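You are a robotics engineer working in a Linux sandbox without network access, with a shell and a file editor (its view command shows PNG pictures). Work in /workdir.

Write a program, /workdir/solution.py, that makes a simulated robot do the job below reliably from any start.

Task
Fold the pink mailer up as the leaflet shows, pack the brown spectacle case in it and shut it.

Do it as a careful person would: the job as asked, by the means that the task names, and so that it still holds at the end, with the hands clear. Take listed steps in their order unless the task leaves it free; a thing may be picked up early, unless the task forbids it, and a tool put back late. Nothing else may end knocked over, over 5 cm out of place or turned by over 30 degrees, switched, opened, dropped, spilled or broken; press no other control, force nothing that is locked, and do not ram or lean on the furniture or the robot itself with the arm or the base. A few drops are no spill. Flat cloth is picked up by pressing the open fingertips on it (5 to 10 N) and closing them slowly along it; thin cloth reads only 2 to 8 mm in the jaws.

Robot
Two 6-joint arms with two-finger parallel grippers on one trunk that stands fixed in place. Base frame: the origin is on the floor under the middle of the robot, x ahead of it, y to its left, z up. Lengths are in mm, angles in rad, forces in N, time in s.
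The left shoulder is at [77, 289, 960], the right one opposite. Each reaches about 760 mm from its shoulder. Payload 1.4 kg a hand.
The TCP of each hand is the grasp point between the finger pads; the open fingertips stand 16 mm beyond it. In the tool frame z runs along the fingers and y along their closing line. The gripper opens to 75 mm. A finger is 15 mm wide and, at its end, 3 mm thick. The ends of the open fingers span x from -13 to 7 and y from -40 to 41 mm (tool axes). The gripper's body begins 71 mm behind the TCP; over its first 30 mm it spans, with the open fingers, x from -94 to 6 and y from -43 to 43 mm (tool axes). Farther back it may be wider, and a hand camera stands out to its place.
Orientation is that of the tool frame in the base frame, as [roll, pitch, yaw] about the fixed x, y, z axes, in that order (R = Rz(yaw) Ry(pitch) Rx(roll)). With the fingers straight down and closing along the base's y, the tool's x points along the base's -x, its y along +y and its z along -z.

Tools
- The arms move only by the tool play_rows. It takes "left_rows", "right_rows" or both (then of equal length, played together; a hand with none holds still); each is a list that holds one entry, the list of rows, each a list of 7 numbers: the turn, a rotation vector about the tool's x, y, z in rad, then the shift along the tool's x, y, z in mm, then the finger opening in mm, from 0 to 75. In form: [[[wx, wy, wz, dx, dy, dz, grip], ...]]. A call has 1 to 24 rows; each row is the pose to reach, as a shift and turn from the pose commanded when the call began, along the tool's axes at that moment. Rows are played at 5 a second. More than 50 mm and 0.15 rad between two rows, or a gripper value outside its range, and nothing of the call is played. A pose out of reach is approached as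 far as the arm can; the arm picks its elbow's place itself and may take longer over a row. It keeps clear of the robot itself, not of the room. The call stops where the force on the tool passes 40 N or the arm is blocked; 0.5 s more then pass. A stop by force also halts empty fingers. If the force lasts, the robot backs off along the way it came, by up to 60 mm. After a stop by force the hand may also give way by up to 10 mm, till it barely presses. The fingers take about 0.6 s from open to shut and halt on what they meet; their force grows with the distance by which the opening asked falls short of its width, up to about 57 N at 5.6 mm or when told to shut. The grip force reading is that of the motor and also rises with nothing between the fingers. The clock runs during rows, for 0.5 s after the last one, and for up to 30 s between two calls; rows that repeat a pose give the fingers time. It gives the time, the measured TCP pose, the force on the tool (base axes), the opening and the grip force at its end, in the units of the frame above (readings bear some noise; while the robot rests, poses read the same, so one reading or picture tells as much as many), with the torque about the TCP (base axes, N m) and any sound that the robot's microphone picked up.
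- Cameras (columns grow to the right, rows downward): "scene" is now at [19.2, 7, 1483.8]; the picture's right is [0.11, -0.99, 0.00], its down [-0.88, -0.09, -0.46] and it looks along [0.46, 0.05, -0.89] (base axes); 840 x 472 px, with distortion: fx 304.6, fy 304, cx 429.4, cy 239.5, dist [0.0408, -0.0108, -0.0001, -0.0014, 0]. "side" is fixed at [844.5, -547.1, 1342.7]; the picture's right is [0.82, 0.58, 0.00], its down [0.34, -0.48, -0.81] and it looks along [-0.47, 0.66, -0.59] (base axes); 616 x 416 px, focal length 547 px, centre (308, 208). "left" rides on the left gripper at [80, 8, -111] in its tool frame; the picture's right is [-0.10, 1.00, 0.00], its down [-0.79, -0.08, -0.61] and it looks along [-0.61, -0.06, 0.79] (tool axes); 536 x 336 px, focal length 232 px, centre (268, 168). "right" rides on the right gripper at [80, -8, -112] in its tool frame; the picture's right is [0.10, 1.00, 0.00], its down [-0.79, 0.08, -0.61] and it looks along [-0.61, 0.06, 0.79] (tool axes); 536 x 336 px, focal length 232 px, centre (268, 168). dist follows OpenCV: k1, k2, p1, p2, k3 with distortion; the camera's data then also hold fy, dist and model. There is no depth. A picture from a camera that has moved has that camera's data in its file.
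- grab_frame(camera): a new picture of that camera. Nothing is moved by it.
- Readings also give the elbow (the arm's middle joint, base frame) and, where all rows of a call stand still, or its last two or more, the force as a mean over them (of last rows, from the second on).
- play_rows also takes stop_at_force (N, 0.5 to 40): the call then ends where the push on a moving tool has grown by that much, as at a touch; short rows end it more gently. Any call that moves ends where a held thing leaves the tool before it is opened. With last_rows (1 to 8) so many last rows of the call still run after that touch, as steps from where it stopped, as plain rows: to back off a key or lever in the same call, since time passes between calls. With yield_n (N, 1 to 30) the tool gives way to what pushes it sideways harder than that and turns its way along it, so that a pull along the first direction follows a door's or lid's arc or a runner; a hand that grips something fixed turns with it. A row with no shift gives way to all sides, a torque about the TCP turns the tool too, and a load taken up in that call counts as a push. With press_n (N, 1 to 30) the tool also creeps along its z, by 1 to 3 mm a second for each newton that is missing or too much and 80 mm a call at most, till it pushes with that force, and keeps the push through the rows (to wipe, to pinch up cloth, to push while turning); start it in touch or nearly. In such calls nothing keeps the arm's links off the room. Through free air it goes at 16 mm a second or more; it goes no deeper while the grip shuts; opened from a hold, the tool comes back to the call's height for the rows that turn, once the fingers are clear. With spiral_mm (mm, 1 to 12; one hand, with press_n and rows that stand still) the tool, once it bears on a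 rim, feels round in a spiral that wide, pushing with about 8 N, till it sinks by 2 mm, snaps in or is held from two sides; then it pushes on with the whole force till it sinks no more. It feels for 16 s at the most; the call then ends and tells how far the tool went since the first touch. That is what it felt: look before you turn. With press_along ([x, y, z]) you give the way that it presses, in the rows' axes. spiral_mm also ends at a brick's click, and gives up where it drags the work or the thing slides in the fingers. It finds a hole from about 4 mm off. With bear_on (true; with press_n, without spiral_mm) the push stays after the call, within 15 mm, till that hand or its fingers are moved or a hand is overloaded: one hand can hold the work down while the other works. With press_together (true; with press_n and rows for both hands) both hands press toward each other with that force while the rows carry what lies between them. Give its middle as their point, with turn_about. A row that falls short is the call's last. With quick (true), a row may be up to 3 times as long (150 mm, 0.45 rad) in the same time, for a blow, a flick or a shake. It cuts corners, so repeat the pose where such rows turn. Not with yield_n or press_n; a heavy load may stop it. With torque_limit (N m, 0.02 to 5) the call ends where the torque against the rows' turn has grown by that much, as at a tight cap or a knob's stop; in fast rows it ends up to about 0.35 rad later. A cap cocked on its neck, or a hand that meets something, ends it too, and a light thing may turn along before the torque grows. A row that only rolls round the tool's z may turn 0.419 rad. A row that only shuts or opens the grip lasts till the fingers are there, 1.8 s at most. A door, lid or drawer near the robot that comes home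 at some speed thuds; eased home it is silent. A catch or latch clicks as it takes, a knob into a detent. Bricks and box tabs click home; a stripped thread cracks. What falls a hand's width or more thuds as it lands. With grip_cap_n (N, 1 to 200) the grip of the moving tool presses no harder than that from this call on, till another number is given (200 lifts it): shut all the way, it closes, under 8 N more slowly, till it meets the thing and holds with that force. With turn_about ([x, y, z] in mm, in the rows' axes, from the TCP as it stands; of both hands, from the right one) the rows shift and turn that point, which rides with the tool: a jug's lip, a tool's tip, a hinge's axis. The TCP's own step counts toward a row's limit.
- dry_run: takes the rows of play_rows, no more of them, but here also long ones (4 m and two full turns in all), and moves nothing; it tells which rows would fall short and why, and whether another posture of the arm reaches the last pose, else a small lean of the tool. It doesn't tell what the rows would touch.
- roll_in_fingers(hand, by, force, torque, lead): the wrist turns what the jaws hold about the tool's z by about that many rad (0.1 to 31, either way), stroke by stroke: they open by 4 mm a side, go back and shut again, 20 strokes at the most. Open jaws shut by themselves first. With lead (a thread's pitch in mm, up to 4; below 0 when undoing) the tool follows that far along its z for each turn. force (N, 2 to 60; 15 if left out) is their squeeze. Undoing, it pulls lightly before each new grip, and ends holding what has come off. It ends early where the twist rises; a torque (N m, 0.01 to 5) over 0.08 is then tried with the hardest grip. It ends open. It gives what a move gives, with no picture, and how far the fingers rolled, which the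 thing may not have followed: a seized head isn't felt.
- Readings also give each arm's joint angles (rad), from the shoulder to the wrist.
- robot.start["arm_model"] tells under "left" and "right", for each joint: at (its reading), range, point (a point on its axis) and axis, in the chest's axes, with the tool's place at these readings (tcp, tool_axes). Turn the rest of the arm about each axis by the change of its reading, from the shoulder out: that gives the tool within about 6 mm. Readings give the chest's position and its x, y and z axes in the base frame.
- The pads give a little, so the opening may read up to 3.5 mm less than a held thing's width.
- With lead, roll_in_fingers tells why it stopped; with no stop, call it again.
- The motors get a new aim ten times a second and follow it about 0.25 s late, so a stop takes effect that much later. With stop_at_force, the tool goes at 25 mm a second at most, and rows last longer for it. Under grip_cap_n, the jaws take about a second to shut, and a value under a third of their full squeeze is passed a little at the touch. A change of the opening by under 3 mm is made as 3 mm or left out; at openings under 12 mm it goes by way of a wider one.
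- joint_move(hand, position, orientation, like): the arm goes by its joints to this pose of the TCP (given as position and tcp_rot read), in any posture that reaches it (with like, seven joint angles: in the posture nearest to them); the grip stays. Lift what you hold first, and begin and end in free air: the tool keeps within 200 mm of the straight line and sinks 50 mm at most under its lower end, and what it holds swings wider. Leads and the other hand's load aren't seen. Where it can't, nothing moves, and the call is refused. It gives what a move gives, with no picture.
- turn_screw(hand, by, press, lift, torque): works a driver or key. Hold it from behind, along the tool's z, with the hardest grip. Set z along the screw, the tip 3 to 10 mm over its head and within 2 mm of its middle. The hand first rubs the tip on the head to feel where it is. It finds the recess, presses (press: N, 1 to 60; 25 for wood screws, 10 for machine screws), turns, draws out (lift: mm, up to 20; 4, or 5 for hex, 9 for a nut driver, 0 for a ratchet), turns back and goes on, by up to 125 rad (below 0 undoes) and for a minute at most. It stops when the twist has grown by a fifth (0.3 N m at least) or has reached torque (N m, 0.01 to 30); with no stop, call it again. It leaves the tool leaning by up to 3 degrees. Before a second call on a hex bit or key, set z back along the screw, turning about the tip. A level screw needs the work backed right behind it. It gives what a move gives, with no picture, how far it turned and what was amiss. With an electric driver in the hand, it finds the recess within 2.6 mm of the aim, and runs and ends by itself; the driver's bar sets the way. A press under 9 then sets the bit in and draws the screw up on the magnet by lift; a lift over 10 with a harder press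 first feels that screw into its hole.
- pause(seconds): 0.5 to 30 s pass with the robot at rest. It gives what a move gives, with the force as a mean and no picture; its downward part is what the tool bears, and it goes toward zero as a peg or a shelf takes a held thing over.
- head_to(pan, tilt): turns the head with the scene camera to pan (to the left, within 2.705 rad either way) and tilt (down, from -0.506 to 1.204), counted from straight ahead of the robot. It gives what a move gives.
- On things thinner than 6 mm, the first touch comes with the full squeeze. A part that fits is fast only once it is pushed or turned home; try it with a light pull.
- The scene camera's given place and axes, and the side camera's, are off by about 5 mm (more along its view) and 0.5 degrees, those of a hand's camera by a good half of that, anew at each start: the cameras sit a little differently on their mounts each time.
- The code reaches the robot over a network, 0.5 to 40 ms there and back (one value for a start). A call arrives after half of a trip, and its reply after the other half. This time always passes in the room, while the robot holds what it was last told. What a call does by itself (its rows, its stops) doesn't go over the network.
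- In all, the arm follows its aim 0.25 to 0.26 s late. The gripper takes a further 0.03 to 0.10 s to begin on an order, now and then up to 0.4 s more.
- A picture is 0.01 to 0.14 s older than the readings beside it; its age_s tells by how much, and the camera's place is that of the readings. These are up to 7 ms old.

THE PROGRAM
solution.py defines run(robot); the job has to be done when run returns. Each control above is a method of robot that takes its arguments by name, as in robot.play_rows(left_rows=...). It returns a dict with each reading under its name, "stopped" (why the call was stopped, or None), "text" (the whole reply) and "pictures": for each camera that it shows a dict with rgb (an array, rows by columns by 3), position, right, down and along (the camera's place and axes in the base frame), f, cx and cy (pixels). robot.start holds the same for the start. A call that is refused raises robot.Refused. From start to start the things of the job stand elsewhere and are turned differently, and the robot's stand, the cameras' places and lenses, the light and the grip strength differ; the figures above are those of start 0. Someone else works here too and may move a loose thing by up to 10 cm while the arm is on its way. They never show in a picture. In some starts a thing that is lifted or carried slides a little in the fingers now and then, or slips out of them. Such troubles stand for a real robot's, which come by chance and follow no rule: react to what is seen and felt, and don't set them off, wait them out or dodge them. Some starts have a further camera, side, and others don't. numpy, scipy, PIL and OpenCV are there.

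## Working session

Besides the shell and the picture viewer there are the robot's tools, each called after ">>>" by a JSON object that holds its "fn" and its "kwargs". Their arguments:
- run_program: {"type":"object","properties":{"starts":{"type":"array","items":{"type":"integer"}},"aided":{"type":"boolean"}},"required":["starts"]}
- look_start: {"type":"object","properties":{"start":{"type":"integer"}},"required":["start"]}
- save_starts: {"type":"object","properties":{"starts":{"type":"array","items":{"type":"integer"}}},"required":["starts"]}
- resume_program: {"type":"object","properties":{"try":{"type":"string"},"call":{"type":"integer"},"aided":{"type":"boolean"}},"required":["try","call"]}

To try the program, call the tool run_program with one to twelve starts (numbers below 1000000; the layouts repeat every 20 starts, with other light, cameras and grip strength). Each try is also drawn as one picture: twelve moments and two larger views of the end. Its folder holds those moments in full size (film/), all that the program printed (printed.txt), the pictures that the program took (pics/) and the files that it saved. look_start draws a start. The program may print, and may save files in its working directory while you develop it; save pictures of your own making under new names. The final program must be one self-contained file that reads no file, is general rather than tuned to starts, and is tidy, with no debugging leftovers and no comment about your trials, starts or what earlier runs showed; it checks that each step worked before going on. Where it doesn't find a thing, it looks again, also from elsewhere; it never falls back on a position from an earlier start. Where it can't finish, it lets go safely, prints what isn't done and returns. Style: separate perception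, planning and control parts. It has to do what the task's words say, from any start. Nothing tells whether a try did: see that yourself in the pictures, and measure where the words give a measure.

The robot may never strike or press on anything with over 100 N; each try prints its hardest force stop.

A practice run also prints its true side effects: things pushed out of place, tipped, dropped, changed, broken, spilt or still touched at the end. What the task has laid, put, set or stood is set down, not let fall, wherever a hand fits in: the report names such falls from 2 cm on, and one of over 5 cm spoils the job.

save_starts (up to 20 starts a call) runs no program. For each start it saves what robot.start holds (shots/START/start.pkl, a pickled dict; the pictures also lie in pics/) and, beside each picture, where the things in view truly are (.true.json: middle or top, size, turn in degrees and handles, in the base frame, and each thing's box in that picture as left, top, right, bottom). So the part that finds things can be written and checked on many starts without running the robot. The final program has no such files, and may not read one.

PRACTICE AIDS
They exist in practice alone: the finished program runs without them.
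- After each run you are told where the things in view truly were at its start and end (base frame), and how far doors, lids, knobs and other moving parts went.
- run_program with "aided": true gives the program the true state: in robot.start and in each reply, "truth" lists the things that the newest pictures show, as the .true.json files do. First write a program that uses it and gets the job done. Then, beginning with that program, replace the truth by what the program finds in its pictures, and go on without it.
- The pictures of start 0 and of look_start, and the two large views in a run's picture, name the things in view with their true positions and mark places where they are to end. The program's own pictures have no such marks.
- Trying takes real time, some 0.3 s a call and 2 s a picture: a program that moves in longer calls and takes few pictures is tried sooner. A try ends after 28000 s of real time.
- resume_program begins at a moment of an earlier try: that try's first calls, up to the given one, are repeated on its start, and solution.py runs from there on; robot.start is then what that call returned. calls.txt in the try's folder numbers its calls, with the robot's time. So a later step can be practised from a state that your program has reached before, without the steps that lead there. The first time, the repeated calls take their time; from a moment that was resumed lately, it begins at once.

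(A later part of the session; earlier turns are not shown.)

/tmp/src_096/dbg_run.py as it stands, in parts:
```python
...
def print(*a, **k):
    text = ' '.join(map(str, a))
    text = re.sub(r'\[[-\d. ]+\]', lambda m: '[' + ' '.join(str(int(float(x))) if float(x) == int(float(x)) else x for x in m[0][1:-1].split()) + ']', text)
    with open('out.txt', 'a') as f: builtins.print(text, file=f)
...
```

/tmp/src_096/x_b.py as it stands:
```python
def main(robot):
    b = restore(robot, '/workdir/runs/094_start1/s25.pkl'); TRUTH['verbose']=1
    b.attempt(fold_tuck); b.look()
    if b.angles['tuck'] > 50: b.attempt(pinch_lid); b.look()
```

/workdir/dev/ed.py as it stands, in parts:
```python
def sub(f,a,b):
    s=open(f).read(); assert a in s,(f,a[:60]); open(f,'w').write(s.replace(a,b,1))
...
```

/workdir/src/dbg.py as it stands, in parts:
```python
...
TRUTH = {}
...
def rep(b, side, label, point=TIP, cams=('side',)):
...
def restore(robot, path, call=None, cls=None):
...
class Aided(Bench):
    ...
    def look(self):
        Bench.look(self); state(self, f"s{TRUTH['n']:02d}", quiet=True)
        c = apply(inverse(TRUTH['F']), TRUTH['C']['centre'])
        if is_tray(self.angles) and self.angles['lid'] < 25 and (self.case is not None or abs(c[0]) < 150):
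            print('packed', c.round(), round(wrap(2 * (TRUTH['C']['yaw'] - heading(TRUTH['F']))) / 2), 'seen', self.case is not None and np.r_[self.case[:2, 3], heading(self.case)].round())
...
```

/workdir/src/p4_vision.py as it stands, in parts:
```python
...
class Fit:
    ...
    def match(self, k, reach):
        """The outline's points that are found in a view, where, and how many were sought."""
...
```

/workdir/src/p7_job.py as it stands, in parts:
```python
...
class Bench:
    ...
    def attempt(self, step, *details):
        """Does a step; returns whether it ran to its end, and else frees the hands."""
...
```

```bash
cd /workdir; sed -n 420,560p src/p6_plan.py; cat src/p5_control.py
```

```text
    """The jaws, shut on the roll, lean inward, so that the inner finger drags the inner wall down."""
    s, depth = -SIDES[side], 30
    opening = (8.4 + depth * sin(lean)) / cos(lean)
    way = astride(side, 99.4, 52, opening, -lean)
    corner = way.point - Z * depth / cos(30)
    return at(way.tool[:3, :3], way.place() - Y * depth * sin(30) / cos(30), corner, force=-Z * press,
              torque=-Y * s * squeeze * (depth + 4) * min(lean / 6, 1))


def flanking(side, lean):
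    """A hand that comes in from its own side of the mailer, its jaws astride the lid."""
    s = -SIDES[side]
    return stance(90 - 90 * s, lean * s)


def flap_grip_ways(rests, side, flap):
    """Open jaws slide over the edge of one of the lid's flaps."""
    s = -SIDES[side]
    spot, lean = ((22 * s, 238), 42) if flap == "tuck" else ((110 * s, 165), 52)
    flat = {**rests, flap: 0, "back": 90, "lid": 0}
    way = at(flanking(side, lean), apply(panel_poses(flat)[NAMES.index(flap)], [*spot, 0]), opening=40)
    return [turned(flat, rests, flap, way.backed(length)) for length in (85, 45, 0)]


def turned(rests, folds, panel, way):
    """The way of a hand that rides on a panel, once creases are folded to new angles."""
    before, after = (panel_poses(angles)[NAMES.index(panel)] for angles in (rests, {**rests, **folds}))
    return Way(after @ inverse(before) @ way.tool, way.opening)


WING_FOLDS = [{"left wing": angle, "right wing": angle} for angle in (20, 36, 53, 70, 86, 42)]
TUCK_FOLDS = [{"tuck": angle} for angle in (20, 34, 48, 62, 76, 37)]


def wing_way(rests, side, angle, swung):
    """One finger takes a wing round; as the hand swings (0 to 1), the other gets behind the lid.

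    Unswung, it bears on the wing's edge and so pushes the light mailer only sideways.
    """
    s, wing = -SIDES[side], f"{side} wing"
    matrix = between(pose(turn(Y, 32 * s) @ stance(270, 0, -40), 0), pose(flanking(side, 55), 0), swung)
    radius = np.interp(angle, [30, 80], [31, 28])
    opening = radius * sin(max(angle, 90)) + np.interp(angle, [100, 130], [13, 7])
    way = nudging(rests, {wing: angle}, wing, (s * (87.5 + radius), 168), matrix[:3, :3], s, opening)
    push = -X * s * np.interp(angle - rests[wing], [0, 45], [0, 2.5]) * sin(max(angle, 90))
    return Way(way.tool, opening, way.point, push, -X * s)


def wing_ways(rests, side):
    """The ways by which a hand comes to a bent wing, takes it round to the lid, and lets it go."""
    s = -SIDES[side]
    stages = [*((angle, 0) for angle in np.linspace(rests[f"{side} wing"] - 12, 92, 6)),
              (93, 0.25), (94, 0.5), (95, 0.75), *((angle, 1) for angle in (97, 112, 127, 142, 155, 166))]
    ways = [wing_way(rests, side, *stage) for stage in stages]
    matrix = ways[-1].tool[:3, :3]
    out = [at(matrix, [x * s, y, 113], pad(matrix, Y, opening), opening)
           for x, y, opening in ((64, 62, 22), (72, 63, 42), (82, 66, 66))]
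    return ([ways[0].shifted([40 * s, -20, 40]), ways[0].shifted([12 * s, 0, 0]), ways[0]],
            ways[1:], [*out, out[-1].backed(70)])


def on_lid(folds, x, y):
    """A place on the outside of the lid or its tuck flap."""
    panel = "tuck" if y > PANELS["tuck"][1][1] else "lid"
    return apply(panel_poses({"back": 90, **folds})[NAMES.index(panel)], [x, y, -BOARD / 2])


LID_AJAR = 58


def lid_crease_ways(rests):
    """The right hand takes the lid down, first by its tuck flap, where a push is steep enough not to slide it."""
    keys = [(-5, 0, 252, 25, 25, 0), (6, 8, 251, 24, 28, 0.7), (20, 12, 249, 21, 33, 0.9), (42, 10, 246, 16, 38, 0.9),
            (60, 10, 243, 12, 40, 1), (78, 10, 240, 8, 40, 1)]
    ways = []
    for lid, bent, y, back, lean, force in through(keys, 9):
        if lid > rests["lid"] - 12:
            folds = {"lid": lid, "tuck": rests["tuck"] + bent}
            ways.append(at(turn(X, back) @ flanking("right", lean), on_lid(folds, 10, y), TIP_EDGE,
                           force=turn(X, min(lid + folds["tuck"], 90)) @ -Y * force))
    return ways


def lid_way(lid, force, radius=56):
    """The left hand bears on the lid."""
    down = turn(X, lid) @ -Y
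    return at(flanking("left", 50), on_lid({"lid": lid}, -10, 107.5 + radius), TIP_EDGE,
              force=down * force, drive=down)


def hook_way(lid, force, backing=0.0, slack=0.0):
    """One finger of the left hand backs the mailer, and the other one bears on the lid, but for the slack."""
    front, rear = on_lid({"lid": lid}, 10, 161), np.array([10, 58.5, 41])
    opening = min(np.linalg.norm(rear - front) / cos(16) + slack, OPEN)
    matrix = turn(X, bearing((rear - front)[1:])) @ turn(Z, 16) @ flanking("left", 57)
    down = turn(X, lid) @ -Y
    return at(matrix, front, TIP_EDGE - Y * (opening / 2 - slack), opening, force=down * force - Y * backing, drive=down)


def tuck_crease_ways(rests):
    """Both hands' ways: the back of the right one's fingers takes the tuck flap in by its edge."""
    lefts, rights = [], []
    for tuck in (*np.linspace(rests["tuck"], 128, 10), 128):
        slope, force = LID_AJAR + tuck, np.interp(tuck - rests["tuck"], [-5, 45], [0, 5.5])
        edge, lean = on_lid({"lid": LID_AJAR, "tuck": tuck}, -8, 262.5), np.interp(slope, [135, 160, 188], [2, 14, 30])
        depth, push = min(12, edge[2] - 62), turn(X, lean - 24) @ Y
        tip = edge - Z * depth - Y * (2.5 + depth * np.interp(slope, [135, 175], [0.3, -0.1]))
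        rights.append(at(turn(X, lean) @ flanking("right", 45), tip, TIP_EDGE, force=push * force, drive=push))
        bearing_down = np.interp(slope, [110, 188], [0.8, 4.5])
        lefts.append(hook_way(LID_AJAR + 2, bearing_down, 0.8 * force - 0.35 * bearing_down))
    return lefts, rights


def tuck_in_ways(rests):
    """Both hands' ways: the right one's tip takes the tuck flap in by its face and rides down with it.

    The tip keeps its hold at first only while the lid springs against it, so the hook bears late.
    """
    lefts, rights, bent = [], [], rests["tuck"]
    for lid, tuck, slack, back in ((48, bent - 12, 11, 20), (55, bent + 3, 11, 20), (62, bent + 12, 11, 22), (62, 82, 11, 26),
                                   (60, 92, 10, 30), (58, 101, 4, 32), (57, 110, 0, 32), (56, 119, 0, 32), (56, 119, 0, 32), (56, 119, 0, 32),
                                   (62, 119, 0, 32), (67, 119, 0, 34), (71, 117, 0, 36), (73, 112, 0, 38), (73, 102, 0, 40)):
        way = folding({**rests, "back": 90}, {"lid": lid, "tuck": tuck}, "tuck", (-8, 248), turn(X, back) @ flanking("right", 35),
                      TIP_EDGE - Y * 2.5)
        rights.append(way if tuck > bent else way.shifted(0))
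        lefts.append(hook_way(59 if slack else lid + 2, 0 if slack else 1.5, max(way.force[1] - 1.5, 0), slack))
    return lefts, rights


def packing_frame(table):
    """Where on the table the tray is packed and shut: near by, its lid pointing away."""
    footing = [(70, -35, 0), (-70, -35, 0)]
    for step in range(0, 150, 5):
        x, y = 398 + step / 4, step
        frame = on_table(x, y, bearing([x, y]) * 0.5 - 87)
        if least_margin(table, apply(frame, footing)) > 20:
            return frame
    raise Trouble("there is no room on the table to pack the mailer")

# ------------------------------------------------------------------ control


NO_LOAD = np.zeros((2, 3))


class Way:
    """One stage of a hand's path: its pose, its opening, and the force that a point of it exerts.

    drive is the direction in which it has to push harder if that point lags behind.
    """

    def __init__(self, tool, opening=None, point=TIP, force=0, drive=0, torque=0):
        self.tool, self.opening, self.point = tool, opening, point
        self.force, self.drive, self.torque = np.zeros((3, 3)) + np.broadcast_arrays(force, drive, torque, X)[:3]

    def place(self):
        return apply(self.tool, self.point)

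    def shifted(self, shift):
        return Way(pose(np.eye(3), shift) @ self.tool, self.opening, self.point)

    def raised(self, height):
        return self.shifted(Z * height)

    def backed(self, length):
        return self.shifted(-self.tool[:3, 2] * length)

    def pushing(self, more, drive=0):
        return Way(self.tool, self.opening, self.point, self.force + more, self.drive + drive, self.torque)


def rows_between(a, b):
    change = difference(a, b)
    return 1 + int(max(np.linalg.norm(change[3:]) / 45, np.linalg.norm(change[:3]) / 8))


def in_step(paths):
    """Both hands' lists as one list of pairs, the shorter one drawn out."""
    length = max(map(len, paths.values()))
    return [{side: path[max((k + 1) * len(path) // length - 1, 0)] for side, path in paths.items()}
            for k in range(length)]


class Hands:
    """Moves both soft arms, making up for their sag, their friction and the loads wanted."""
    FRICTION = np.radians([0.36, 0.72, 0.5, 0.36, 0.48, 0.36])
    FLEX = 0.55
    SAG = np.radians([0, 0.05, -0.12, 0.03, -0.03, 0])

    def __init__(self, robot):
        self.robot, self.reading = robot, robot.start
        self.arms = {side: Arm(robot.start, side) for side in SIDES}
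        self.commanded = {side: read_pose(robot.start, side) for side in SIDES}
        self.sense = {side: np.zeros(6) for side in SIDES}
        self.aim = {side: self.joints(side) for side in SIDES}
        self.goal = dict(self.aim)
        self.load = dict.fromkeys(SIDES, NO_LOAD)
        self.opening = dict.fromkeys(SIDES, OPEN)
        self.astray, self.unsure = set(), set()

    def joints(self, side):
        return self.arms[side].read_joints(self.reading) - BACKLASH * self.sense[side]

    def tool(self, side):
        return self.arms[side].true_pose(self.joints(side))

    def width(self, side):
        return self.reading[f"{side}_grip_width"]

    def trace(self, side, frame, ways, step):
        """The joint angles, load and opening at even steps along straight stages."""
        arm, joints = self.arms[side], self.goal[side]
        last, stages = (arm.true_pose(joints), self.load[side], self.opening[side]), []
        for way in ways:
            tool, force = frame @ way.tool, frame[:3, :3] @ way.force
            load = np.array([force, np.cross(tool[:3, :3] @ way.point, force) + frame[:3, :3] @ way.torque])
            opening = last[2] if way.opening is None else way.opening
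            change = difference(last[0], tool)
            count = 1 + int(max(np.linalg.norm(change[3:]) / step, np.linalg.norm(change[:3]) / 7,
                                np.linalg.norm(force - last[1][0]) / 4, abs(opening - last[2]) / 25))
            for share in np.arange(1, count + 1) / count:
                joints = arm.reach(last[0] @ nudge(change * share), way.point, joints)
                stages.append((joints, last[1] + (load - last[1]) * share,
                               last[2] + (opening - last[2]) * share))
            last = (tool, load, opening)
        return stages

    def follow(self, frame, paths, step=12, grip=None, **options):
        """Each hand named passes through its ways, which are given in the frame."""
        for side in self.astray & set(paths):
            self.set_anew(side)
        paths = {side: self.trace(side, frame, ways, step) for side, ways in paths.items()}
        if grip is not None:
            paths = {side: [(joints, load, grip) for joints, load, _ in stages]
                     for side, stages in paths.items()}
        self.play(paths, **options)

    def drive(self, frame, paths, step=6, most=14):
        """Follows the ways one by one, pushing harder or less hard by how far each hand lags."""
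        extra = dict.fromkeys(paths, 0.0)
        for ways in zip(*paths.values()):
            ways = dict(zip(paths, ways))
            self.follow(frame, {side: [way.pushing(way.drive * extra[side])]
                                for side, way in ways.items()}, step)
            for side, way in ways.items():
                lag = (way.place() - apply(inverse(frame) @ self.tool(side), way.point)) @ way.drive
                extra[side] = np.clip(extra[side] + 0.22 * lag, -way.force @ way.drive, most)
                self.on_step(side, frame, way, extra[side])

    def chase(self, frame, paths, most=20):
        """Follows both hands' ways one by one, aiming beyond them by how far each hand lags.

        The left hand backs the work. Where it gives way along the frame's y, the right one
        follows, and that one also pushes harder as it lags.
        """
        lead, extra = {side: np.zeros(3) for side in paths}, dict.fromkeys(paths, 0.0)
        for ways in zip(*paths.values()):
            ways = dict(zip(paths, ways))
            self.follow(frame, {side: [way.shifted(lead[side]).pushing(way.force + way.drive * extra[side])]
                                for side, way in ways.items()}, 6)
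            lags = {side: way.place() + way.force * self.FLEX - apply(inverse(frame) @ self.tool(side), way.point)
                    for side, way in ways.items()}
            for side, way in ways.items():
                lag = lags[side] - lags["left"] * Y
                lead[side] += 0.6 * lag
                lead[side] *= most / max(np.linalg.norm(lead[side]), most)
                if side == "right" and way.force @ way.drive > 2:
                    extra[side] = np.clip(extra[side] + 0.13 * lag @ way.drive, -3, 6)
                self.on_step(side, frame, way, extra[side])

    def on_step(self, *a): pass

    def grip(self, side, opening, cap=200, rows=3):
        self.play({side: [(self.goal[side], self.load[side], opening)] * rows}, grip_cap_n=cap)

    def swing(self, **goals):
        """Each hand named goes by its joints to a (joint angles, opening), in free air."""
        paths = {}
        for side, (joints, opening) in goals.items():
            off = difference(self.commanded[side], read_pose(self.reading, side))
            if side in self.astray | self.unsure or np.linalg.norm(off * [4, 4, 4, 1, 1, 1]) > 18:
                self.set_anew(side)
            count = 1 + int(np.abs((joints - self.goal[side]) * [2, 2, 2, 1, 1, 1]).max() / 0.12)
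            paths[side] = [(self.goal[side] + (joints - self.goal[side]) * (k + 1) / count,
                            NO_LOAD, opening) for k in range(count)]
        self.play(paths)

    def back_off(self):
        """Whatever the arms were last told, the jaws open a little; low hands draw back and rise."""
        self.opening, rows = {side: min(self.width(side) + (40 if self.width(side) > 1 else 0), OPEN) for side in SIDES}, {}
        for side in SIDES:
            tool = read_pose(self.reading, side)
            back, up = np.array([-Z, tool[2, :3]]) * (tool[2, 3] < TABLE_Z + 190)
            shifts = [back * a + up * b for a, b in ((0, 0), (0, 0), (0, 0), (20, 3), (45, 10), (65, 35), (75, 70))]
            rows[f"{side}_rows"] = [[[0, 0, 0, *shift.tolist(), self.opening[side]] for shift in shifts]]
        self.reading = self.robot.play_rows(**rows, grip_cap_n=200)
        self.astray.update(SIDES)

    def set_anew(self, side):
        """After a move that fell short, gives the arm a known aim again, close to where it is."""
        arm, now = self.arms[side], read_pose(self.reading, side)
        self.astray.discard(side)
        self.unsure.add(side)
        self.commanded[side] = now
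        for shift in (Z * 10, unit(arm.points[1] + Z * 300 - now[:3, 3]) * 30):
            tool = pose(np.eye(3), shift) @ now
            try:
                self.reading = self.robot.joint_move(
                    hand=side, position=tool[:3, 3].tolist(), like=self.reading[f"{side}_joint angles"],
                    orientation=Rotation.from_matrix(tool[:3, :3]).as_euler("xyz").tolist())
            except self.robot.Refused:
                continue
            self.commanded[side] = tool
            self.unsure.discard(side)
            break
        self.sense[side], self.load[side] = np.zeros(6), NO_LOAD
        self.aim[side] = self.goal[side] = arm.solve(self.commanded[side], self.joints(side), true=False)[0]

    def aims(self, side, stages):
        """What to ask of the joints so that they come to the stages' angles and loads."""
        arm, result = self.arms[side], []
        for joints, load, opening in stages:
            change = joints - self.goal[side]
            self.sense[side] = np.where(np.abs(change) > 0.001, np.sign(change), self.sense[side])
            lead = arm.jacobian(joints)[1].T @ load.ravel() / 1000 / STIFFNESS
            aim = np.clip(joints + lead + self.FRICTION * self.sense[side] + self.SAG, *arm.limits)
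            count = rows_between(arm.chain(self.aim[side])[0], arm.chain(aim)[0])
            result += [(arm.chain(self.aim[side] + (aim - self.aim[side]) * (k + 1) / count)[0],
                        opening) for k in range(count)]
            self.aim[side], self.goal[side] = aim, joints
            self.load[side], self.opening[side] = load, opening
        return result

    def row(self, side, tool, opening):
        step = difference(self.commanded[side], tool)
        return [*np.radians(step[:3]).tolist(), *step[3:].tolist(), float(opening)]

    def play(self, paths, **options):
        """Plays the stages, going on when a flap leaves the jaws and giving up at any other stop."""
        queue = in_step({side: self.aims(side, stages) for side, stages in paths.items()})
        while queue:
            batch = [step for step in queue[:24] if step.keys() == queue[0].keys()]
            rows = {f"{side}_rows": [[self.row(side, *step[side]) for step in batch]] for side in batch[0]}
            try:
                self.reading = self.robot.play_rows(**rows, **options)
                self.on_reply()
                stop = self.reading["stopped"]
            except self.robot.Refused as refusal:
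                stop = str(refusal)
            if stop and "left the tool" in stop:
                row = re.search(r"row (\d+)", stop)
                queue = queue[int(row[1]) - 1 if row else 0:]
                queue = self.taking_up(queue[0]) + queue[1:]
            elif stop or "out of reach" in self.reading["text"]:
                self.astray.update(SIDES)
                raise Trouble(stop or "a hand fell short of its place")
            else:
                self.commanded.update({side: tool for side, (tool, _) in batch[-1].items()})
                queue = queue[len(batch):]

    def taking_up(self, step):
        """The steps by which both hands regain their aims, which a stop has set to their readings."""
        paths = {}
        for side in SIDES:
            now, held = read_pose(self.reading, side), self.arms[side].chain(self.aim[side])[0]
            tool, opening = step.get(side, (held, self.opening[side]))
            count = rows_between(now, tool)
            paths[side] = [(between(now, tool, (k + 1) / count), opening) for k in range(count)]
            self.commanded[side] = now
        self.unsure.update(SIDES)
        return in_step(paths)

    def on_reply(self): pass
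```

```bash
cd /workdir; cat src/dbg.py src/dbg_run.py src/x_b.py; sed -n 1,160p src/p2_model.py | grep -n "def \|^[A-Z_]* *=" 
```

```text
import pickle, time, traceback
np.set_printoptions(suppress=True, linewidth=200)
LOG = []
TRUE_NAMES = {'front wall': 'front', 'back wall': 'back', 'lid': 'lid', 'tuck flap': 'tuck'}
for _s in SIDES:
    TRUE_NAMES.update({f'{_s} outer wall': f'{_s} outer', f'{_s} wall top': f'{_s} top', f'{_s} inner wall': f'{_s} inner', f'{_s} front ear': f'{_s} front ear', f'{_s} back ear': f'{_s} back ear', f'{_s} lid wing': f'{_s} wing'})
def true_frame(truth):
    m = [t for t in truth or [] if t['name'] == 'pink mailer']
    return on_table(*m[0]['centre'][:2], m[0]['yaw']) if m else None
MID = {n: np.r_[(np.min(p[3], 0) + np.max(p[3], 0)) / 2, 0] for n, p in PANELS.items()}
def true_angles(truth):
    seen = {TRUE_NAMES[t['name'][12:]]: t for t in truth or [] if t['name'][12:] in TRUE_NAMES and 'now' in t}
    A = {k: t['now'] for k, t in seen.items()}; F = true_frame(truth)
    stale = [n for n in NAMES[1:] if n not in A and any(carries(n, k) for k in seen)]
    if stale and F is not None:
        old = TRUTH.get('A', {})
        def res(x):
            P = panel_poses({**A, **dict(zip(stale, x))})
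            return np.r_[np.concatenate([apply(F @ P[NAMES.index(k)], MID[k]) - t['centre'] for k, t in seen.items()]), .02 * (x - [old.get(n, 0) for n in stale])]
        A.update(zip(stale, least_squares(res, [old.get(n, 0) + .1 for n in stale]).x))
    return A
def slim(r): return {k: v for k, v in r.items() if k not in ('pictures', 'text', 'truth')}
def dump(robot): pickle.dump(dict(log=LOG, start=robot.start), open('log.pkl', 'wb'))
TRUTH = {}
SHORT = {n: ''.join(w[0] for w in n.split()).upper() if ' ' in n else n for n in NAMES}
def rep(b, side, label, point=TIP, cams=('side',)):
    h = b.hands; cams = cams if TRUTH.get('pics') else ()
    for c in cams:
        r = b.robot.grab_frame(camera=c if TRUTH.get('side', 1) else 'scene'); TRUTH['F'] = true_frame(r['truth']) if true_frame(r['truth']) is not None else TRUTH.get('F')
        TRUTH.setdefault('A', {}).update(true_angles(r['truth']))
    if not cams:
        t = h.reading.get('truth'); TRUTH.setdefault('A', {}).update(true_angles(t))
        if true_frame(t) is not None: TRUTH['F'] = true_frame(t)
    G = inverse(b.frame); T = G @ h.tool(side); want = G @ h.arms[side].true_pose(h.goal[side]); d = difference(b.frame, TRUTH['off'] @ TRUTH['F'])
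    was = TRUTH.get('was', {}); TRUTH['was'] = dict(TRUTH['A'])
    print(f"{label:8s}{side[0]} tip", apply(T, point).round(0), 'err', (apply(T, point) - apply(want, point)).round(0), 'rot', round(np.linalg.norm(difference(want, T)[:3])), 'f', (G[:3, :3] @ h.reading[side + '_contact_force']).round(0),
          f"w{h.width(side):.0f}/{h.reading[side + '_grasp_force']:.0f}N", 'box', d[2:5].round(0), ' '.join(f'{SHORT[k]}={v:.0f}' for k, v in TRUTH['A'].items() if abs(v - was.get(k, 0)) > 1.5))
def zs(b):
    t = b.robot.grab_frame(camera='scene')['truth']
    print('    z', {SHORT[TRUE_NAMES[x['name'][12:]]]: apply(inverse(b.frame), apply(TRUTH['off'], x['centre'])).round(0).tolist() for x in t if x['name'][12:] in ('front wall', 'right front ear', 'left front ear', 'lid')})
def state(b, name='state', quiet=False):
    h = b.hands
    d = dict(clock=h.reading['clock'], frame=b.frame, angles=b.angles, table_colour=b.table_colour, errors={s: a.errors for s, a in h.arms.items()}, mounts={s: a.mount for s, a in h.arms.items()}, arms={s: vars(a) for s, a in h.arms.items()},
             hands={k: getattr(h, k) for k in 'commanded sense aim goal load opening'.split()}, truth=dict(TRUTH), extra={k: v for k, v in vars(b).items() if k not in ('robot', 'hands', 'shot', 'views', 'arms', 'entries')})
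    pickle.dump(d, open(name + '.pkl', 'wb')); quiet or print('STATE', name, 'clock', h.reading['clock'])
class Counted:
    def __init__(s, robot): s._r = robot
    def __getattr__(s, k):
        a = getattr(s._r, k)
        if k in ('start', 'Refused'): return a
        def f(*x, **y):
            TRUTH['calls'] = TRUTH.get('calls', 0) + 1
            return a(*x, **y)
        return f
def restore(robot, path, call=None, cls=None):
    robot = Counted(robot)
    d = pickle.load(open(path, 'rb')); cls = cls or Aided; b = cls.__new__(cls); h = Hands.__new__(Hands)
    ref = Hands(type('R', (), dict(start=pickle.load(open('/workdir/shots/0/start.pkl', 'rb'))))); vars(h).update(vars(ref))
    h.robot, h.reading = robot, robot.start; vars(h).update(d['hands'])
    for s in SIDES: vars(h.arms[s]).update(d['arms'][s])
    b.entries = {}; b.case = None; vars(b).update(d['extra']); b.robot, b.hands, b.arms = robot, h, h.arms; TRUTH.update(d['truth']); TRUTH['calls'] = call or TRUTH['calls']
    assert abs(d.get('clock', robot.start['clock']) - robot.start['clock']) < .6, 'wrong call'
    return b
def fmt(A): return ' '.join(f'{SHORT[k]}={v:.0f}' for k, v in A.items() if abs(v) > 1.5)
class Aided(Bench):
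    """frame by vision, angles by truth; logs each look"""
    def __init__(self, robot): Bench.__init__(self, Counted(robot)); TRUTH['side'] = 'side' in robot.start['pictures']
    def view(self, camera):
        v = Bench.view(self, camera); t = self.shot.get('truth')
        TRUTH.setdefault('A', {}).update(true_angles(t)); TRUTH['T'] = t
        if true_frame(t) is not None: TRUTH['F'] = true_frame(t)
        for c in t or []:
            if c['name'] == 'brown spectacle case': TRUTH['C'] = c
        return v
    def survey(self):
        Bench.survey(self); TRUTH['off'] = self.frame @ inverse(TRUTH['F'])
    def estimate(self, views):
        t = time.process_time(); S = Bench.estimate(self, views); t = time.process_time() - t
        ref = TRUTH['off'] @ TRUTH['F']; A = {**self.angles, **TRUTH['A']}
        n = TRUTH['n'] = TRUTH.get('n', 0) + 1
        pickle.dump(dict(views=[(v.picture, v.camera, v.table_colour, v.free) for v in views], before=(self.frame, self.angles), frame=ref, angles=A, truth=TRUTH['T'], off=TRUTH['off']), open(f'look{n:02d}.pkl', 'wb'))
        red = lambda a: {**{k: v for k, v in a.items() if 'top' not in k}, **{s + ' inner': lift_of(a, s) for s in SIDES}}
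        err = ' '.join(f'{SHORT[k]}{v - red(A)[k]:+.0f}' for k, v in red(S.angles).items() if abs(v - red(A)[k]) > (3.5 if k in ('back', 'lid', 'front') else 6))
        print(f"LOOK{n} call {TRUTH.get('calls')} t{self.hands.reading['clock']:.0f} at {S.frame[0,3]:.0f},{S.frame[1,3]:.0f},{heading(S.frame):.0f} moved", difference(self.frame, S.frame)[2:5].round(0), 'vs', difference(ref, S.frame)[2:5].round(0), f'{S.share:.2f}', fmt(A), f'cpu{t:.0f}', 'ERR', err)
        return S
    def look(self):
        Bench.look(self); state(self, f"s{TRUTH['n']:02d}", quiet=True)
        c = apply(inverse(TRUTH['F']), TRUTH['C']['centre'])
        if is_tray(self.angles) and self.angles['lid'] < 25 and (self.case is not None or abs(c[0]) < 150):
            print('packed', c.round(), round(wrap(2 * (TRUTH['C']['yaw'] - heading(TRUTH['F']))) / 2), 'seen', self.case is not None and np.r_[self.case[:2, 3], heading(self.case)].round())
def _on_step(h, side, frame, way, extra):
    if not TRUTH.get('verbose') or not way.drive.any(): return
    t = h.reading.get('truth'); A = TRUTH.setdefault('A', {}); old = dict(A); A.update(true_angles(t))
    if true_frame(t) is not None: TRUTH['F'] = true_frame(t)
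    p = apply(inverse(frame) @ h.tool(side), way.point)
    print(f"  {side[0]}", p.round(0), 'err', (p - way.place()).round(0), f'F{np.linalg.norm(way.force):.0f}{extra:+.0f}', 'box', difference(frame, TRUTH['off'] @ TRUTH['F'])[2:5].round(0), ' '.join(f'{SHORT[k]}={v:.0f}' for k, v in A.items() if abs(v - old.get(k, 0)) > .7))
Hands.on_step = _on_step

def _on_reply(h):
    extra = [l for l in h.reading['text'].split('\n') if not l.startswith(('clock', 'left_', 'right_', 'chest', 'head', 'left joints', 'right joints', 'stops so far'))]
    if extra: print('  !!', f"t{h.reading['clock']:.0f}", extra)
    F = true_frame(h.reading.get('truth'))
    if F is not None:
        d = difference(TRUTH.get('last', F), F)
        if np.linalg.norm(d[2:5] * [2, 1, 1]) > 5:
            fr = [f for f in traceback.extract_stack() if f.name not in ('<module>', 'run', 'main', 'do_job', 'work_through', 'attempt', '_on_reply', 'play') and f.filename == 'solution.py']
            print('  ~~ box', d[2:5].round().astype(int).tolist(), 'call', TRUTH['calls'], fr[0].name, '|', fr[0].line[:70])
        if np.linalg.norm(d[2:5] * [2, 1, 1]) > 5 or 'last' not in TRUTH: TRUTH['last'] = F
    if TRUTH.get('both'):
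        print('     ', TRUTH['calls'], *[f"{s[0]} {difference(h.arms[s].chain(h.aim[s])[0], read_pose(h.reading, s)).round()} q{np.degrees(h.joints(s)).round()}" for s in SIDES], [l for l in h.reading['text'].split('\n') if ' joints' in l or 'stops' in l])
Hands.on_reply = _on_reply

import builtins
def print(*a, **k):
    text = ' '.join(map(str, a))
    text = re.sub(r'\[[-\d. ]+\]', lambda m: '[' + ' '.join(str(int(float(x))) if float(x) == int(float(x)) else x for x in m[0][1:-1].split()) + ']', text)
    with open('out.txt', 'a') as f: builtins.print(text, file=f)
def run(robot):
    try: main(robot)
    except Trouble as e: print('TROUBLE', e)
    except Exception: print('TROUBLE', traceback.format_exc()[-700:].replace('\n', ' '))
def main(robot):
    b = restore(robot, '/workdir/runs/091_start1/s25.pkl'); TRUTH['verbose']=1
    b.attempt(fold_tuck); b.look()
    b.attempt(shut_lid); b.look()
    if b.angles['lid'] > 65: b.attempt(press_lid); b.look()
4:TABLE_Z = 740.0
5:BOARD = 2.8
8:def on_table(x, y, yaw):
12:def blank_panels():
14:    def mirrored(half):
30:        def add(name, parent, x, outline, t=1):
44:PANELS = blank_panels()
45:NAMES = list(PANELS)
46:CASE = np.array([150, 52, 32.0])
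47:BLANK_REACH = 280
50:def panel_poses(angles):
60:def crease_lines(poses):
67:def carries(name, other):
72:CARRIES = np.array([[carries(name, other) for other in NAMES] for name in NAMES])
75:def crease_moment(name, angle, rest):
83:def bend_of(angles, side):
88:def roll(side, outer, bend):
93:def is_closed(angles, side):
97:def is_tray(angles):
101:def lift_of(angles, side):
106:def locked(angles):
115:def blank_map():
124:def blank_edges():
138:BLANK_MAP = blank_map()
142:def panel_at(points):
149:def first_hit(poses, eye, points):
```

```bash
cd /workdir; for s in 23 25 27 35; do echo == $s; awk '/>> raise back wall 1/{p=1} p{print} /^LOOK/{if(p)exit}' runs/102_start$s/out.txt | cut -c1-170; done; for s in 20 23 35 22 26 27; do echo == $s; awk '/>> crease side wall left 1/{p=1} p{print} /^LOOK/{if(p)exit}' runs/102_start$s/out.txt | cut -c1-150; done
```

```text
== 23
>> raise back wall 1
  ~~ box [-3, 4, 4] call 180 raise_back_wall | bench.hold("left", [behind.shifted([-100, -40, 80]), behind.shifted([-
  !! t357 ['stopped in row 2 (right hand): the force on the tool passed its limit at 40 N (the readings are from after the stop); the commanded pose is now the measured o
  ~~ box [18, 16, -37] call 186 raise_back_wall | bench.drive(left=ways, right=braced(hold[-1], ways))
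raise_back_wall: stopped in row 2 (right hand): the force on the tool passed its limit at 40 N (the readings are from after the stop); the commanded pose is now the measu
  ~~ box [6, 1, -11] call 190 look | Bench.look(self); state(self, f"s{TRUTH['n']:02d}", quiet=True)
LOOK8 call 193 t365 at 395,-50,-48 moved [21 21 -43] vs [0 1 2] 0.93 front=16 back=50 LI=21 LW=-2 RI=20 cpu5 ERR 
== 25
>> raise back wall 1
  ~~ box [-4, 6, 4] call 161 raise_back_wall | bench.hold("left", [behind.shifted([-100, -40, 80]), behind.shifted([-
  ~~ box [-2, 2, 3] call 165 raise_back_wall | bench.drive(left=ways, right=braced(hold[-1], ways))
  !! t326 ['stopped in row 2 (right hand): the force on the tool passed its limit at 40 N (the readings are from after the stop); the commanded pose is now the measured o
  ~~ box [7, -3, -4] call 167 raise_back_wall | bench.drive(left=ways, right=braced(hold[-1], ways))
raise_back_wall: stopped in row 2 (right hand): the force on the tool passed its limit at 40 N (the readings are from after the stop); the commanded pose is now the measu
  ~~ box [29, 6, -60] call 171 look | Bench.look(self); state(self, f"s{TRUTH['n']:02d}", quiet=True)
LOOK7 call 174 t335 at 377,28,-38 moved [32 12 -58] vs [0 3 2] 0.95 front=17 back=45 LI=20 LW=-3 RI=16 cpu9 ERR 
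== 27
>> raise back wall 1
  ~~ box [-3, 6, 6] call 188 raise_back_wall | bench.hold("left", [behind.shifted([-100, -40, 80]), behind.shifted([-
  ~~ box [-2, 2, 3] call 191 raise_back_wall | bench.drive(left=ways, right=braced(hold[-1], ways))
end     l tip [-64 17 35] err [4 7 7] rot 1 f [-2 6 11] w0/44N box [-4 4 6] LW=-7 LBE=-23 lid=-4 back=145
  ~~ box [1, 1, -10] call 206 raise_back_wall | bench.leave("right")
  ~~ box [3, 37, -53] call 207 raise_back_wall | bench.leave("right")
  ~~ box [5, -8, -7] call 208 look | Bench.look(self); state(self, f"s{TRUTH['n']:02d}", quiet=True)
LOOK8 call 212 t404 at 392,-74,-62 moved [5 32 -66] vs [0 1 -1] 0.85 front=19 back=75 LI=18 LBE=-8 LW=-7 RI=19 RBE=-8 cpu8 ERR 
== 35
>> raise back wall 1
  ~~ box [-4, 2, 5] call 173 raise_back_wall | bench.hold("left", [behind.shifted([-100, -40, 80]), behind.shifted([-
end     l tip [-88 24 28] err [-20 14 1] rot 4 f [-7 6 11] w0/37N box [-4 4 4] LBE=-26 LW=-2 back=146 lid=-6
  ~~ box [0, 5, -8] call 191 raise_back_wall | bench.leave("right")
  ~~ box [3, 34, -55] call 192 raise_back_wall | bench.leave("right")
  ~~ box [5, -3, -2] call 193 look | Bench.look(self); state(self, f"s{TRUTH['n']:02d}", quiet=True)
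LOOK7 call 197 t376 at 374,-54,-65 moved [5 36 -64] vs [0 1 -1] 0.84 front=16 back=76 LI=22 LBE=-8 LW=-3 RI=19 RBE=-8 cpu8 ERR 
== 20
>> crease side wall left 1
clamp   l tip [-142 1 30] err [7 1 5] rot 3 f [-5 -4 8] w3/57N box [-1 -2 1] LI=-2 LT=15 LO=48 RI=99 LBE=84 RT=82 front=88 back=87 lid=3
reach   l tip [-128 3 40] err [16 3 16] rot 4 f [-3 -5 13] w3/57N box [-1 -2 2] LO=59 LBE=86
clamp   l tip [-139 -3 32] err [13 -3 6] rot 3 f [-2 -2 4] w2/54N box [-2 -2 3] LT=10 LO=52
reach   l tip [-125 -1 40] err [22 -1 15] rot 5 f [-3 -5 13] w2/54N box [-2 -1 4] LO=62
clamp   l tip [-146 -3 30] err [9 -3 2] rot 3 f [-3 -2 5] w2/57N box [-2 -1 4] LT=18 LO=45 LBE=84
  ~~ box [-2, 2, 3] call 410 crease_side_wall | if all(bench.reaches(side, way, 15, step=5, grip=0) for way in crease_
reach   l tip [-133 -1 38] err [17 -1 12] rot 4 f [-3 -4 10] w2/57N box [-3 0 5] LT=21 LO=52
LOOK14 call 421 t736 at 429,-16,-74 moved [-2 1 5] vs [1 2 0] 0.78 front=87 back=88 LO=28 LT=8 LI=13 LFE=88 LBE=81 LW=-6 RO=90 RT=80 RI=99 RFE=90 RBE=
== 23
>> crease side wall left 1
  !! t803 ['stopped in row 1 (left hand): the held thing left the tool; the commanded pose is now the measured one']
  ~~ box [1, 5, 5] call 446 crease_side_wall | bench.drive(5, **{side: clamp_ways(side, radius)})
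clamp   l tip [-143 3 29] err [7 3 4] rot 2 f [-5 -2 7] w3/43N box [-1 1 -1] LI=-1 LT=22 LO=43 back=87 front=88 RT=83 RI=98
reach   l tip [-129 4 38] err [16 4 14] rot 4 f [-5 -2 12] w3/43N box [-1 1 -1] LBE=85 LO=54
clamp   l tip [-138 -3 32] err [14 -3 6] rot 4 f [-2 -3 5] w3/43N box [-1 1 -1] LT=11 LO=52
reach   l tip [-124 -2 40] err [23 -2 15] rot 6 f [-3 -3 13] w3/43N box [-1 1 0] LO=62
clamp   l tip [-145 -4 30] err [9 -4 2] rot 3 f [-4 -2 6] w3/51N box [-1 1 0] LBE=84 LT=21 LO=43
reach   l tip [-132 -2 38] err [18 -2 12] rot 5 f [-4 -4 10] w3/50N box [-2 2 1] LT=23 LO=52
LOOK18 call 474 t837 at 424,-27,-70 moved [-1 3 4] vs [1 1 3] 0.81 front=87 back=88 LO=28 LT=10 LI=12 LFE=88 LBE=83 LW=-4 RO=90 RT=82 RI=98 RFE=90 RBE
== 35
>> crease side wall left 1
  !! t767 ['stopped in row 1 (left hand): the held thing left the tool; the commanded pose is now the measured one']
clamp   l tip [-136 2 32] err [14 2 8] rot 3 f [0 0 0] w3/51N box [-1 -2 2] LI=-0 LT=5 LO=56 LBE=86 RI=98 RT=83 front=88 back=87 lid=2
reach   l tip [-122 5 41] err [23 5 17] rot 5 f [-4 -4 14] w3/51N box [-1 -2 2] LO=66
clamp   l tip [-136 -2 31] err [16 -2 5] rot 4 f [0 -1 2] w3/51N box [-1 -2 3] LO=56
reach   l tip [-122 -1 39] err [25 -1 15] rot 6 f [-2 -4 10] w3/51N box [-1 -2 3] LO=67
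clamp   l tip [-140 -3 33] err [15 -3 5] rot 4 f [1 -1 0] w3/51N box [-2 -2 3] LT=7 LO=54 LBE=85
  ~~ box [-2, 0, 3] call 434 crease_side_wall | if all(bench.reaches(side, way, 15, step=5, grip=0) for way in crease_
reach   l tip [-126 -1 41] err [24 -1 15] rot 6 f [-3 -4 12] w3/51N box [-2 -2 4] LT=9 LO=63
LOOK16 call 447 t803 at 427,-12,-69 moved [-1 0 5] vs [1 1 1] 0.85 front=86 back=88 LO=32 LT=3 LI=14 LFE=86 LBE=82 LW=-3 RO=90 RT=83 RI=96 RFE=90 RBE=
== 22
>> crease side wall left 1
  !! t750 ['stopped in row 1 (left hand): the held thing left the tool; the commanded pose is now the measured one']
clamp   l tip [-138 3 32] err [11 3 8] rot 3 f [0 1 -1] w3/44N box [0 0 1] back=88 LBE=85 LO=51 RT=83 front=88 RI=97 LT=10 LI=-1
reach   l tip [-126 5 41] err [19 5 18] rot 5 f [-5 -3 13] w3/44N box [-1 0 1] LO=59 LT=14
clamp   l tip [-138 -4 34] err [14 -4 8] rot 4 f [1 0 0] w2/54N box [-1 0 1] lid=3 LO=53 LT=7
reach   l tip [-124 -2 42] err [23 -2 17] rot 6 f [-3 -4 12] w2/54N box [-1 -1 2] lid=1 LO=63
clamp   l tip [-143 -4 34] err [11 -4 6] rot 3 f [1 0 0] w2/42N box [-1 -1 2] LBE=84 LO=48 LT=12
reach   l tip [-141 -3 32] err [9 -3 6] rot 3 f [0 -1 5] w3/42N box [-1 -1 2] LBE=83 LO=38 LT=35
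reach   l tip [-148 -4 19] err [5 -4 1] rot 2 f [-1 -1 6] w3/43N box [-1 -1 2] LBE=80 LO=19 LT=70 LI=-2
reach   l tip [-150 -5 10] err [4 -5 1] rot 2 f [-2 -1 4] w3/42N box [-1 -1 2] LO=6 LT=93 LI=0
reach   l tip [-150 -5 5] err [5 -5 1] rot 3 f [-2 -1 8] w2/41N box [-1 -1 2] LO=-0 LT=104 LI=3
reach   l tip [-149 -4 16] err [4 -4 0] rot 2 f [2 0 0] w2/41N box [-1 -1 2] LO=11 LT=89
reach   l tip [-142 -4 35] err [4 -4 1] rot 2 f [-1 -2 0] w2/41N box [-1 -1 2] LO=33 LT=65
reach   l tip [-132 -4 47] err [2 -4 1] rot 2 f [-3 -1 0] w2/41N box [-1 -1 2] LBE=84 LO=48 LT=50
reach   l tip [-125 -4 53] err [-1 -4 0] rot 2 f [-4 -1 0] w2/41N box [-1 -1 2] LO=58 LT=42
reach   l tip [-137 -4 43] err [-1 -4 -2] rot 1 f [2 2 -2] w2/41N box [-1 -1 2] LBE=84 LO=43 LT=49
reach   l tip [-145 -4 32] err [1 -4 -1] rot 1 f [2 1 -1] w2/40N box [-1 -1 2] LBE=80 LO=30
LOOK15 call 450 t793 at 438,-15,-65 moved [0 1 2] vs [0 2 0] 0.77 front=87 back=88 LO=23 LT=49 LI=7 LFE=88 LBE=80 RO=90 RT=82 RI=97 RFE=90 RBE=90 cpu3
== 26
>> crease side wall left 1
clamp   l tip [-139 0 29] err [10 0 5] rot 3 f [-4 -3 8] w3/55N box [-1 0 1] LI=-1 LT=12 LO=50 LBE=85 back=87 front=88 RT=83 RI=98
reach   l tip [-126 2 39] err [19 2 15] rot 5 f [-7 -7 19] w3/55N box [-1 0 1] LO=59
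clamp   l tip [-143 -3 29] err [9 -3 3] rot 3 f [-3 -2 4] w3/50N box [-1 0 2] LT=16 LO=46 LBE=84
reach   l tip [-135 -3 34] err [12 -3 9] rot 4 f [-5 -6 14] w3/53N box [-1 1 1] LT=30
reach   l tip [-150 -3 15] err [0 -3 -2] rot 1 f [0 0 2] w2/50N box [-1 1 1] LI=1 LT=72 LO=14 LBE=82
reach   l tip [-151 -4 9] err [1 -4 0] rot 1 f [-1 -2 6] w2/49N box [-1 1 1] LI=6 LT=87 LO=7 lid=0
reach   l tip [-151 -4 5] err [1 -4 1] rot 1 f [-2 -1 9] w2/50N box [-1 1 1] LI=12 LT=96 LO=1
reach   l tip [-150 -3 15] err [1 -3 0] rot 1 f [2 1 1] w2/49N box [-1 1 1] LI=6 LT=86 LO=12
reach   l tip [-142 -3 32] err [1 -3 0] rot 1 f [0 -1 -1] w2/49N box [-1 1 1] LI=4 LT=65 LO=34
reach   l tip [-132 -3 44] err [1 -3 0] rot 1 f [-1 1 -1] w2/49N box [-1 1 1] LT=50 LO=50 LBE=85
reach   l tip [-126 -3 48] err [-3 -3 -2] rot 1 f [-3 -2 0] w2/49N box [-1 1 1] LT=44 LO=57
reach   l tip [-137 -4 41] err [-3 -4 -2] rot 1 f [1 0 -2] w2/49N box [-1 1 1] LT=49 LO=44 LBE=84
reach   l tip [-144 -5 30] err [-1 -5 -1] rot 1 f [1 0 -1] w2/48N box [-1 0 0] LO=32 LBE=82
LOOK15 call 444 t799 at 415,83,-69 moved [0 0 0] vs [1 0 0] 0.88 front=87 back=88 LO=24 LT=48 LI=5 LFE=88 LBE=82 LW=-3 RO=90 RT=82 RI=97 RFE=90 RBE=90
== 27
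>> crease side wall left 1
  !! t790 ['stopped in row 1 (left hand): the held thing left the tool; the commanded pose is now the measured one']
  ~~ box [0, 3, 4] call 438 crease_side_wall | bench.drive(5, **{side: clamp_ways(side, radius)})
clamp   l tip [-136 2 32] err [14 2 8] rot 4 f [0 -1 4] w2/48N box [0 1 0] LBE=85 lid=3 front=88 back=86 LI=-0 LT=6 LO=55
reach   l tip [-120 2 40] err [24 2 16] rot 6 f [-4 -3 13] w2/49N box [-1 1 1] LO=65
  !! t799 ['stopped in row 1 (left hand): the held thing left the tool; the commanded pose is now the measured one']
clamp   l tip [-137 -1 32] err [15 -1 6] rot 4 f [-2 -2 5] w2/48N box [-2 2 3] LBE=85 LT=9 LO=52
reach   l tip [-123 -1 40] err [24 -1 15] rot 6 f [-2 -4 10] w2/49N box [-2 2 3] LO=63
clamp   l tip [-147 -1 30] err [8 -1 3] rot 2 f [-2 -2 3] w2/44N box [-2 2 3] LBE=83 LI=0 LT=19 LO=42
reach   l tip [-142 -2 29] err [8 -2 3] rot 2 f [-1 1 5] w2/45N box [-2 2 3] LT=41 LO=34
reach   l tip [-148 -2 17] err [5 -2 -1] rot 2 f [-2 0 5] w2/44N box [-2 2 3] LT=69 LO=18
reach   l tip [-150 -2 10] err [5 -2 1] rot 2 f [0 -1 5] w2/44N box [-2 2 3] lid=-0 LT=89 LO=8
reach   l tip [-150 -3 4] err [5 -3 0] rot 2 f [-2 0 8] w2/44N box [-2 2 3] LI=5 LT=102 LO=-0
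reach   l tip [-149 -2 16] err [4 -2 0] rot 1 f [3 1 1] w2/44N box [-2 1 2] lid=3 back=86 LT=88 LO=12
reach   l tip [-142 -1 34] err [4 -1 0] rot 1 f [1 0 0] w2/43N box [-2 2 3] LT=65 LO=33
reach   l tip [-131 -2 46] err [3 -2 -1] rot 1 f [-3 -1 -1] w2/43N box [-2 1 2] LBE=85 LT=49 LO=50
reach   l tip [-123 -2 52] err [1 -2 -1] rot 1 f [-4 -1 -1] w2/44N box [-1 1 2] LT=40 LO=60
reach   l tip [-137 -3 42] err [-1 -3 -4] rot 1 f [3 1 -2] w2/43N box [-1 1 2] LBE=84 LT=50 LO=42
reach   l tip [-146 -3 31] err [1 -3 -2] rot 1 f [3 0 -2] w2/43N box [-1 1 2] LO=29
LOOK17 call 475 t836 at 420,-25,-69 moved [-1 4 1] vs [0 3 0] 0.75 front=87 back=88 LO=24 LT=50 LI=7 LFE=88 LBE=82 LW=-7 RO=90 RT=80 RI=99 RFE=90 RBE=
```

```bash
cd /workdir; cat > dev/crease.py <<'E'
import sys,re,glob,numpy as np
for f in sorted(sum([glob.glob(f'/workdir/runs/{r}*/out.txt') for r in sys.argv[1:]],[])):
    L=open(f).read().split('\n')
    for i,l in enumerate(L):
        m=re.match(r'clamp +(\w) tip \[(\S+) (\S+) (\S+)\].*box \[(\S+) (\S+) (\S+)\]',l)
        if m and abs(float(m[2]))>120:
            x,y,z,_,bx,_=map(float,m.groups()[1:]); s=m[1].upper()
            r=np.hypot(abs(x)-98,z-1.4); r2=np.hypot(abs(x-bx)-98,z-1.4)
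            n=0;I=0;T=0
            for k in L[i+1:]:
                if k.startswith('reach'):
                    n+=1
                    for v in re.findall(s+r'I=(-?\d+)',k): I=max(I,int(v))
                    for v in re.findall(s+r'T=(-?\d+)',k): T=max(T,int(v))
                elif not k.startswith(' '): break
            vs=[re.search(r'vs \[(\S+) (\S+)',k)[2] for k in L[:i] if k.startswith('LOOK')]
            print(f.split('/')[3],s,f'r {r:.0f} boxcorr {r2:.0f} vs {vs[-1] if vs else 0} n {n} T {T} I {I}')
E
python3 dev/crease.py 09 10 | sort -k6 -n | awk '{print}' | column -c 200
```

```text
bash: column: command not found
```

```bash
cd /workdir; python3 dev/crease.py 09 10 | sort -k6 -n | sed 's/_start/s/;s/boxcorr/c/' | paste - - -
```

```text
090s1 L r 44 c 44 vs 0 n 0 T 0 I 0	102s35 L r 48 c 47 vs 1 n 1 T 0 I 0	102s35 L r 49 c 47 vs 1 n 1 T 0 I 0
102s25 L r 48 c 49 vs 0 n 1 T 0 I 0	102s26 L r 49 c 49 vs 0 n 1 T 0 I 0	102s20 L r 51 c 50 vs 1 n 1 T 0 I 0
102s22 L r 50 c 50 vs 2 n 1 T 14 I 0	102s27 L r 49 c 50 vs 3 n 1 T 0 I 0	102s20 L r 52 c 51 vs 1 n 1 T 0 I 0
102s23 L r 50 c 51 vs 1 n 1 T 0 I 0	102s26 R r 51 c 51 vs 0 n 10 T 96 I 8	102s27 L r 50 c 51 vs 3 n 1 T 0 I 0
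102s35 L r 53 c 51 vs 1 n 1 T 9 I 0	091s1 L r 51 c 52 vs 0 n 1 T 25 I 0	102s22 L r 52 c 52 vs 2 n 1 T 0 I 0
102s25 L r 52 c 52 vs 0 n 1 T 0 I 0	102s25 R r 51 c 52 vs 1 n 10 T 97 I 5	102s26 L r 53 c 53 vs 0 n 10 T 96 I 12
102s35 R r 52 c 53 vs 1 n 10 T 105 I 3	091s1 L r 53 c 54 vs 0 n 10 T 103 I 5	102s23 L r 53 c 54 vs 1 n 1 T 0 I 0
102s20 L r 56 c 55 vs 1 n 1 T 21 I 0	102s20 R r 54 c 55 vs 1 n 10 T 90 I 12	102s22 L r 56 c 55 vs 2 n 10 T 104 I 3
102s23 L r 55 c 56 vs 1 n 1 T 23 I 0	102s27 R r 53 c 57 vs 1 n 10 T 89 I 15	102s28 L r 55 c 57 vs 1 n 10 T 104 I 2
102s22 R r 57 c 58 vs 1 n 10 T 90 I 13	102s27 L r 57 c 58 vs 3 n 10 T 102 I 5	102s23 R r 57 c 59 vs 1 n 10 T 96 I 15
102s28 R r 58 c 59 vs 1 n 10 T 90 I 16	102s25 L r 59 c 60 vs 0 n 10 T 101 I 7	
```

```bash
cd /workdir/src; cat ../dev/ed.py; cat mk; sed -n 183,208p ../runs/102_start27/calls.txt | cut -c1-200; python3 - <<'E'
exec(open('/workdir/dev/ed.py').read())
sub('dbg.py',"    if TRUTH.get('both'):","    for s in TRUTH.get('watch', ()): rep(TRUTH['bench'](), s, str(TRUTH['calls']), cams=())\n    if TRUTH.get('both'):")
sub('dbg.py',"    assert abs(d.get","    TRUTH['bench'] = lambda: b\n    assert abs(d.get")
sub('dbg.py',"truth=dict(TRUTH),","truth={k: v for k, v in TRUTH.items() if k not in ('bench', 'watch', 'verbose', 'pics')},")
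E
cat > x_b.py <<'E'
def main(robot):
    b = restore(robot, '/workdir/runs/102_start27/s07.pkl'); TRUTH['watch']=['right']
    b.attempt(raise_back_wall); b.look()
E
./mk x_b.py
```

```text
def sub(f,a,b):
    s=open(f).read(); assert a in s,(f,a[:60]); open(f,'w').write(s.replace(a,b,1))
def cut(f,a,z,b):
    s=open(f).read(); i=s.index(a); j=s.index(z,i+1) if z else len(s); open(f,'w').write(s[:i]+b+s[j:])
#!/bin/sh
cd /workdir/src; cat p[1-9]_*.py dbg.py dbg_run.py "$@" > ../solution.py; python3 -m py_compile ../solution.py
183 356.1 s play_rows
184 361.4 s play_rows
185 362.5 s play_rows
186 365.6 s play_rows
187 368.6 s play_rows
188 371.9 s play_rows
189 373.3 s play_rows
190 374.4 s play_rows
191 375.5 s play_rows
192 376.6 s play_rows
193 377.8 s play_rows
194 378.9 s play_rows
195 379.8 s play_rows
196 380.7 s play_rows
197 381.8 s play_rows
198 382.7 s play_rows
199 383.6 s play_rows
200 384.5 s play_rows
201 385.2 s play_rows
202 386.0 s play_rows
203 386.7 s play_rows
204 389.6 s play_rows
205 393.0 s play_rows
206 395.1 s play_rows
207 397.0 s play_rows
208 402.4 s play_rows
```

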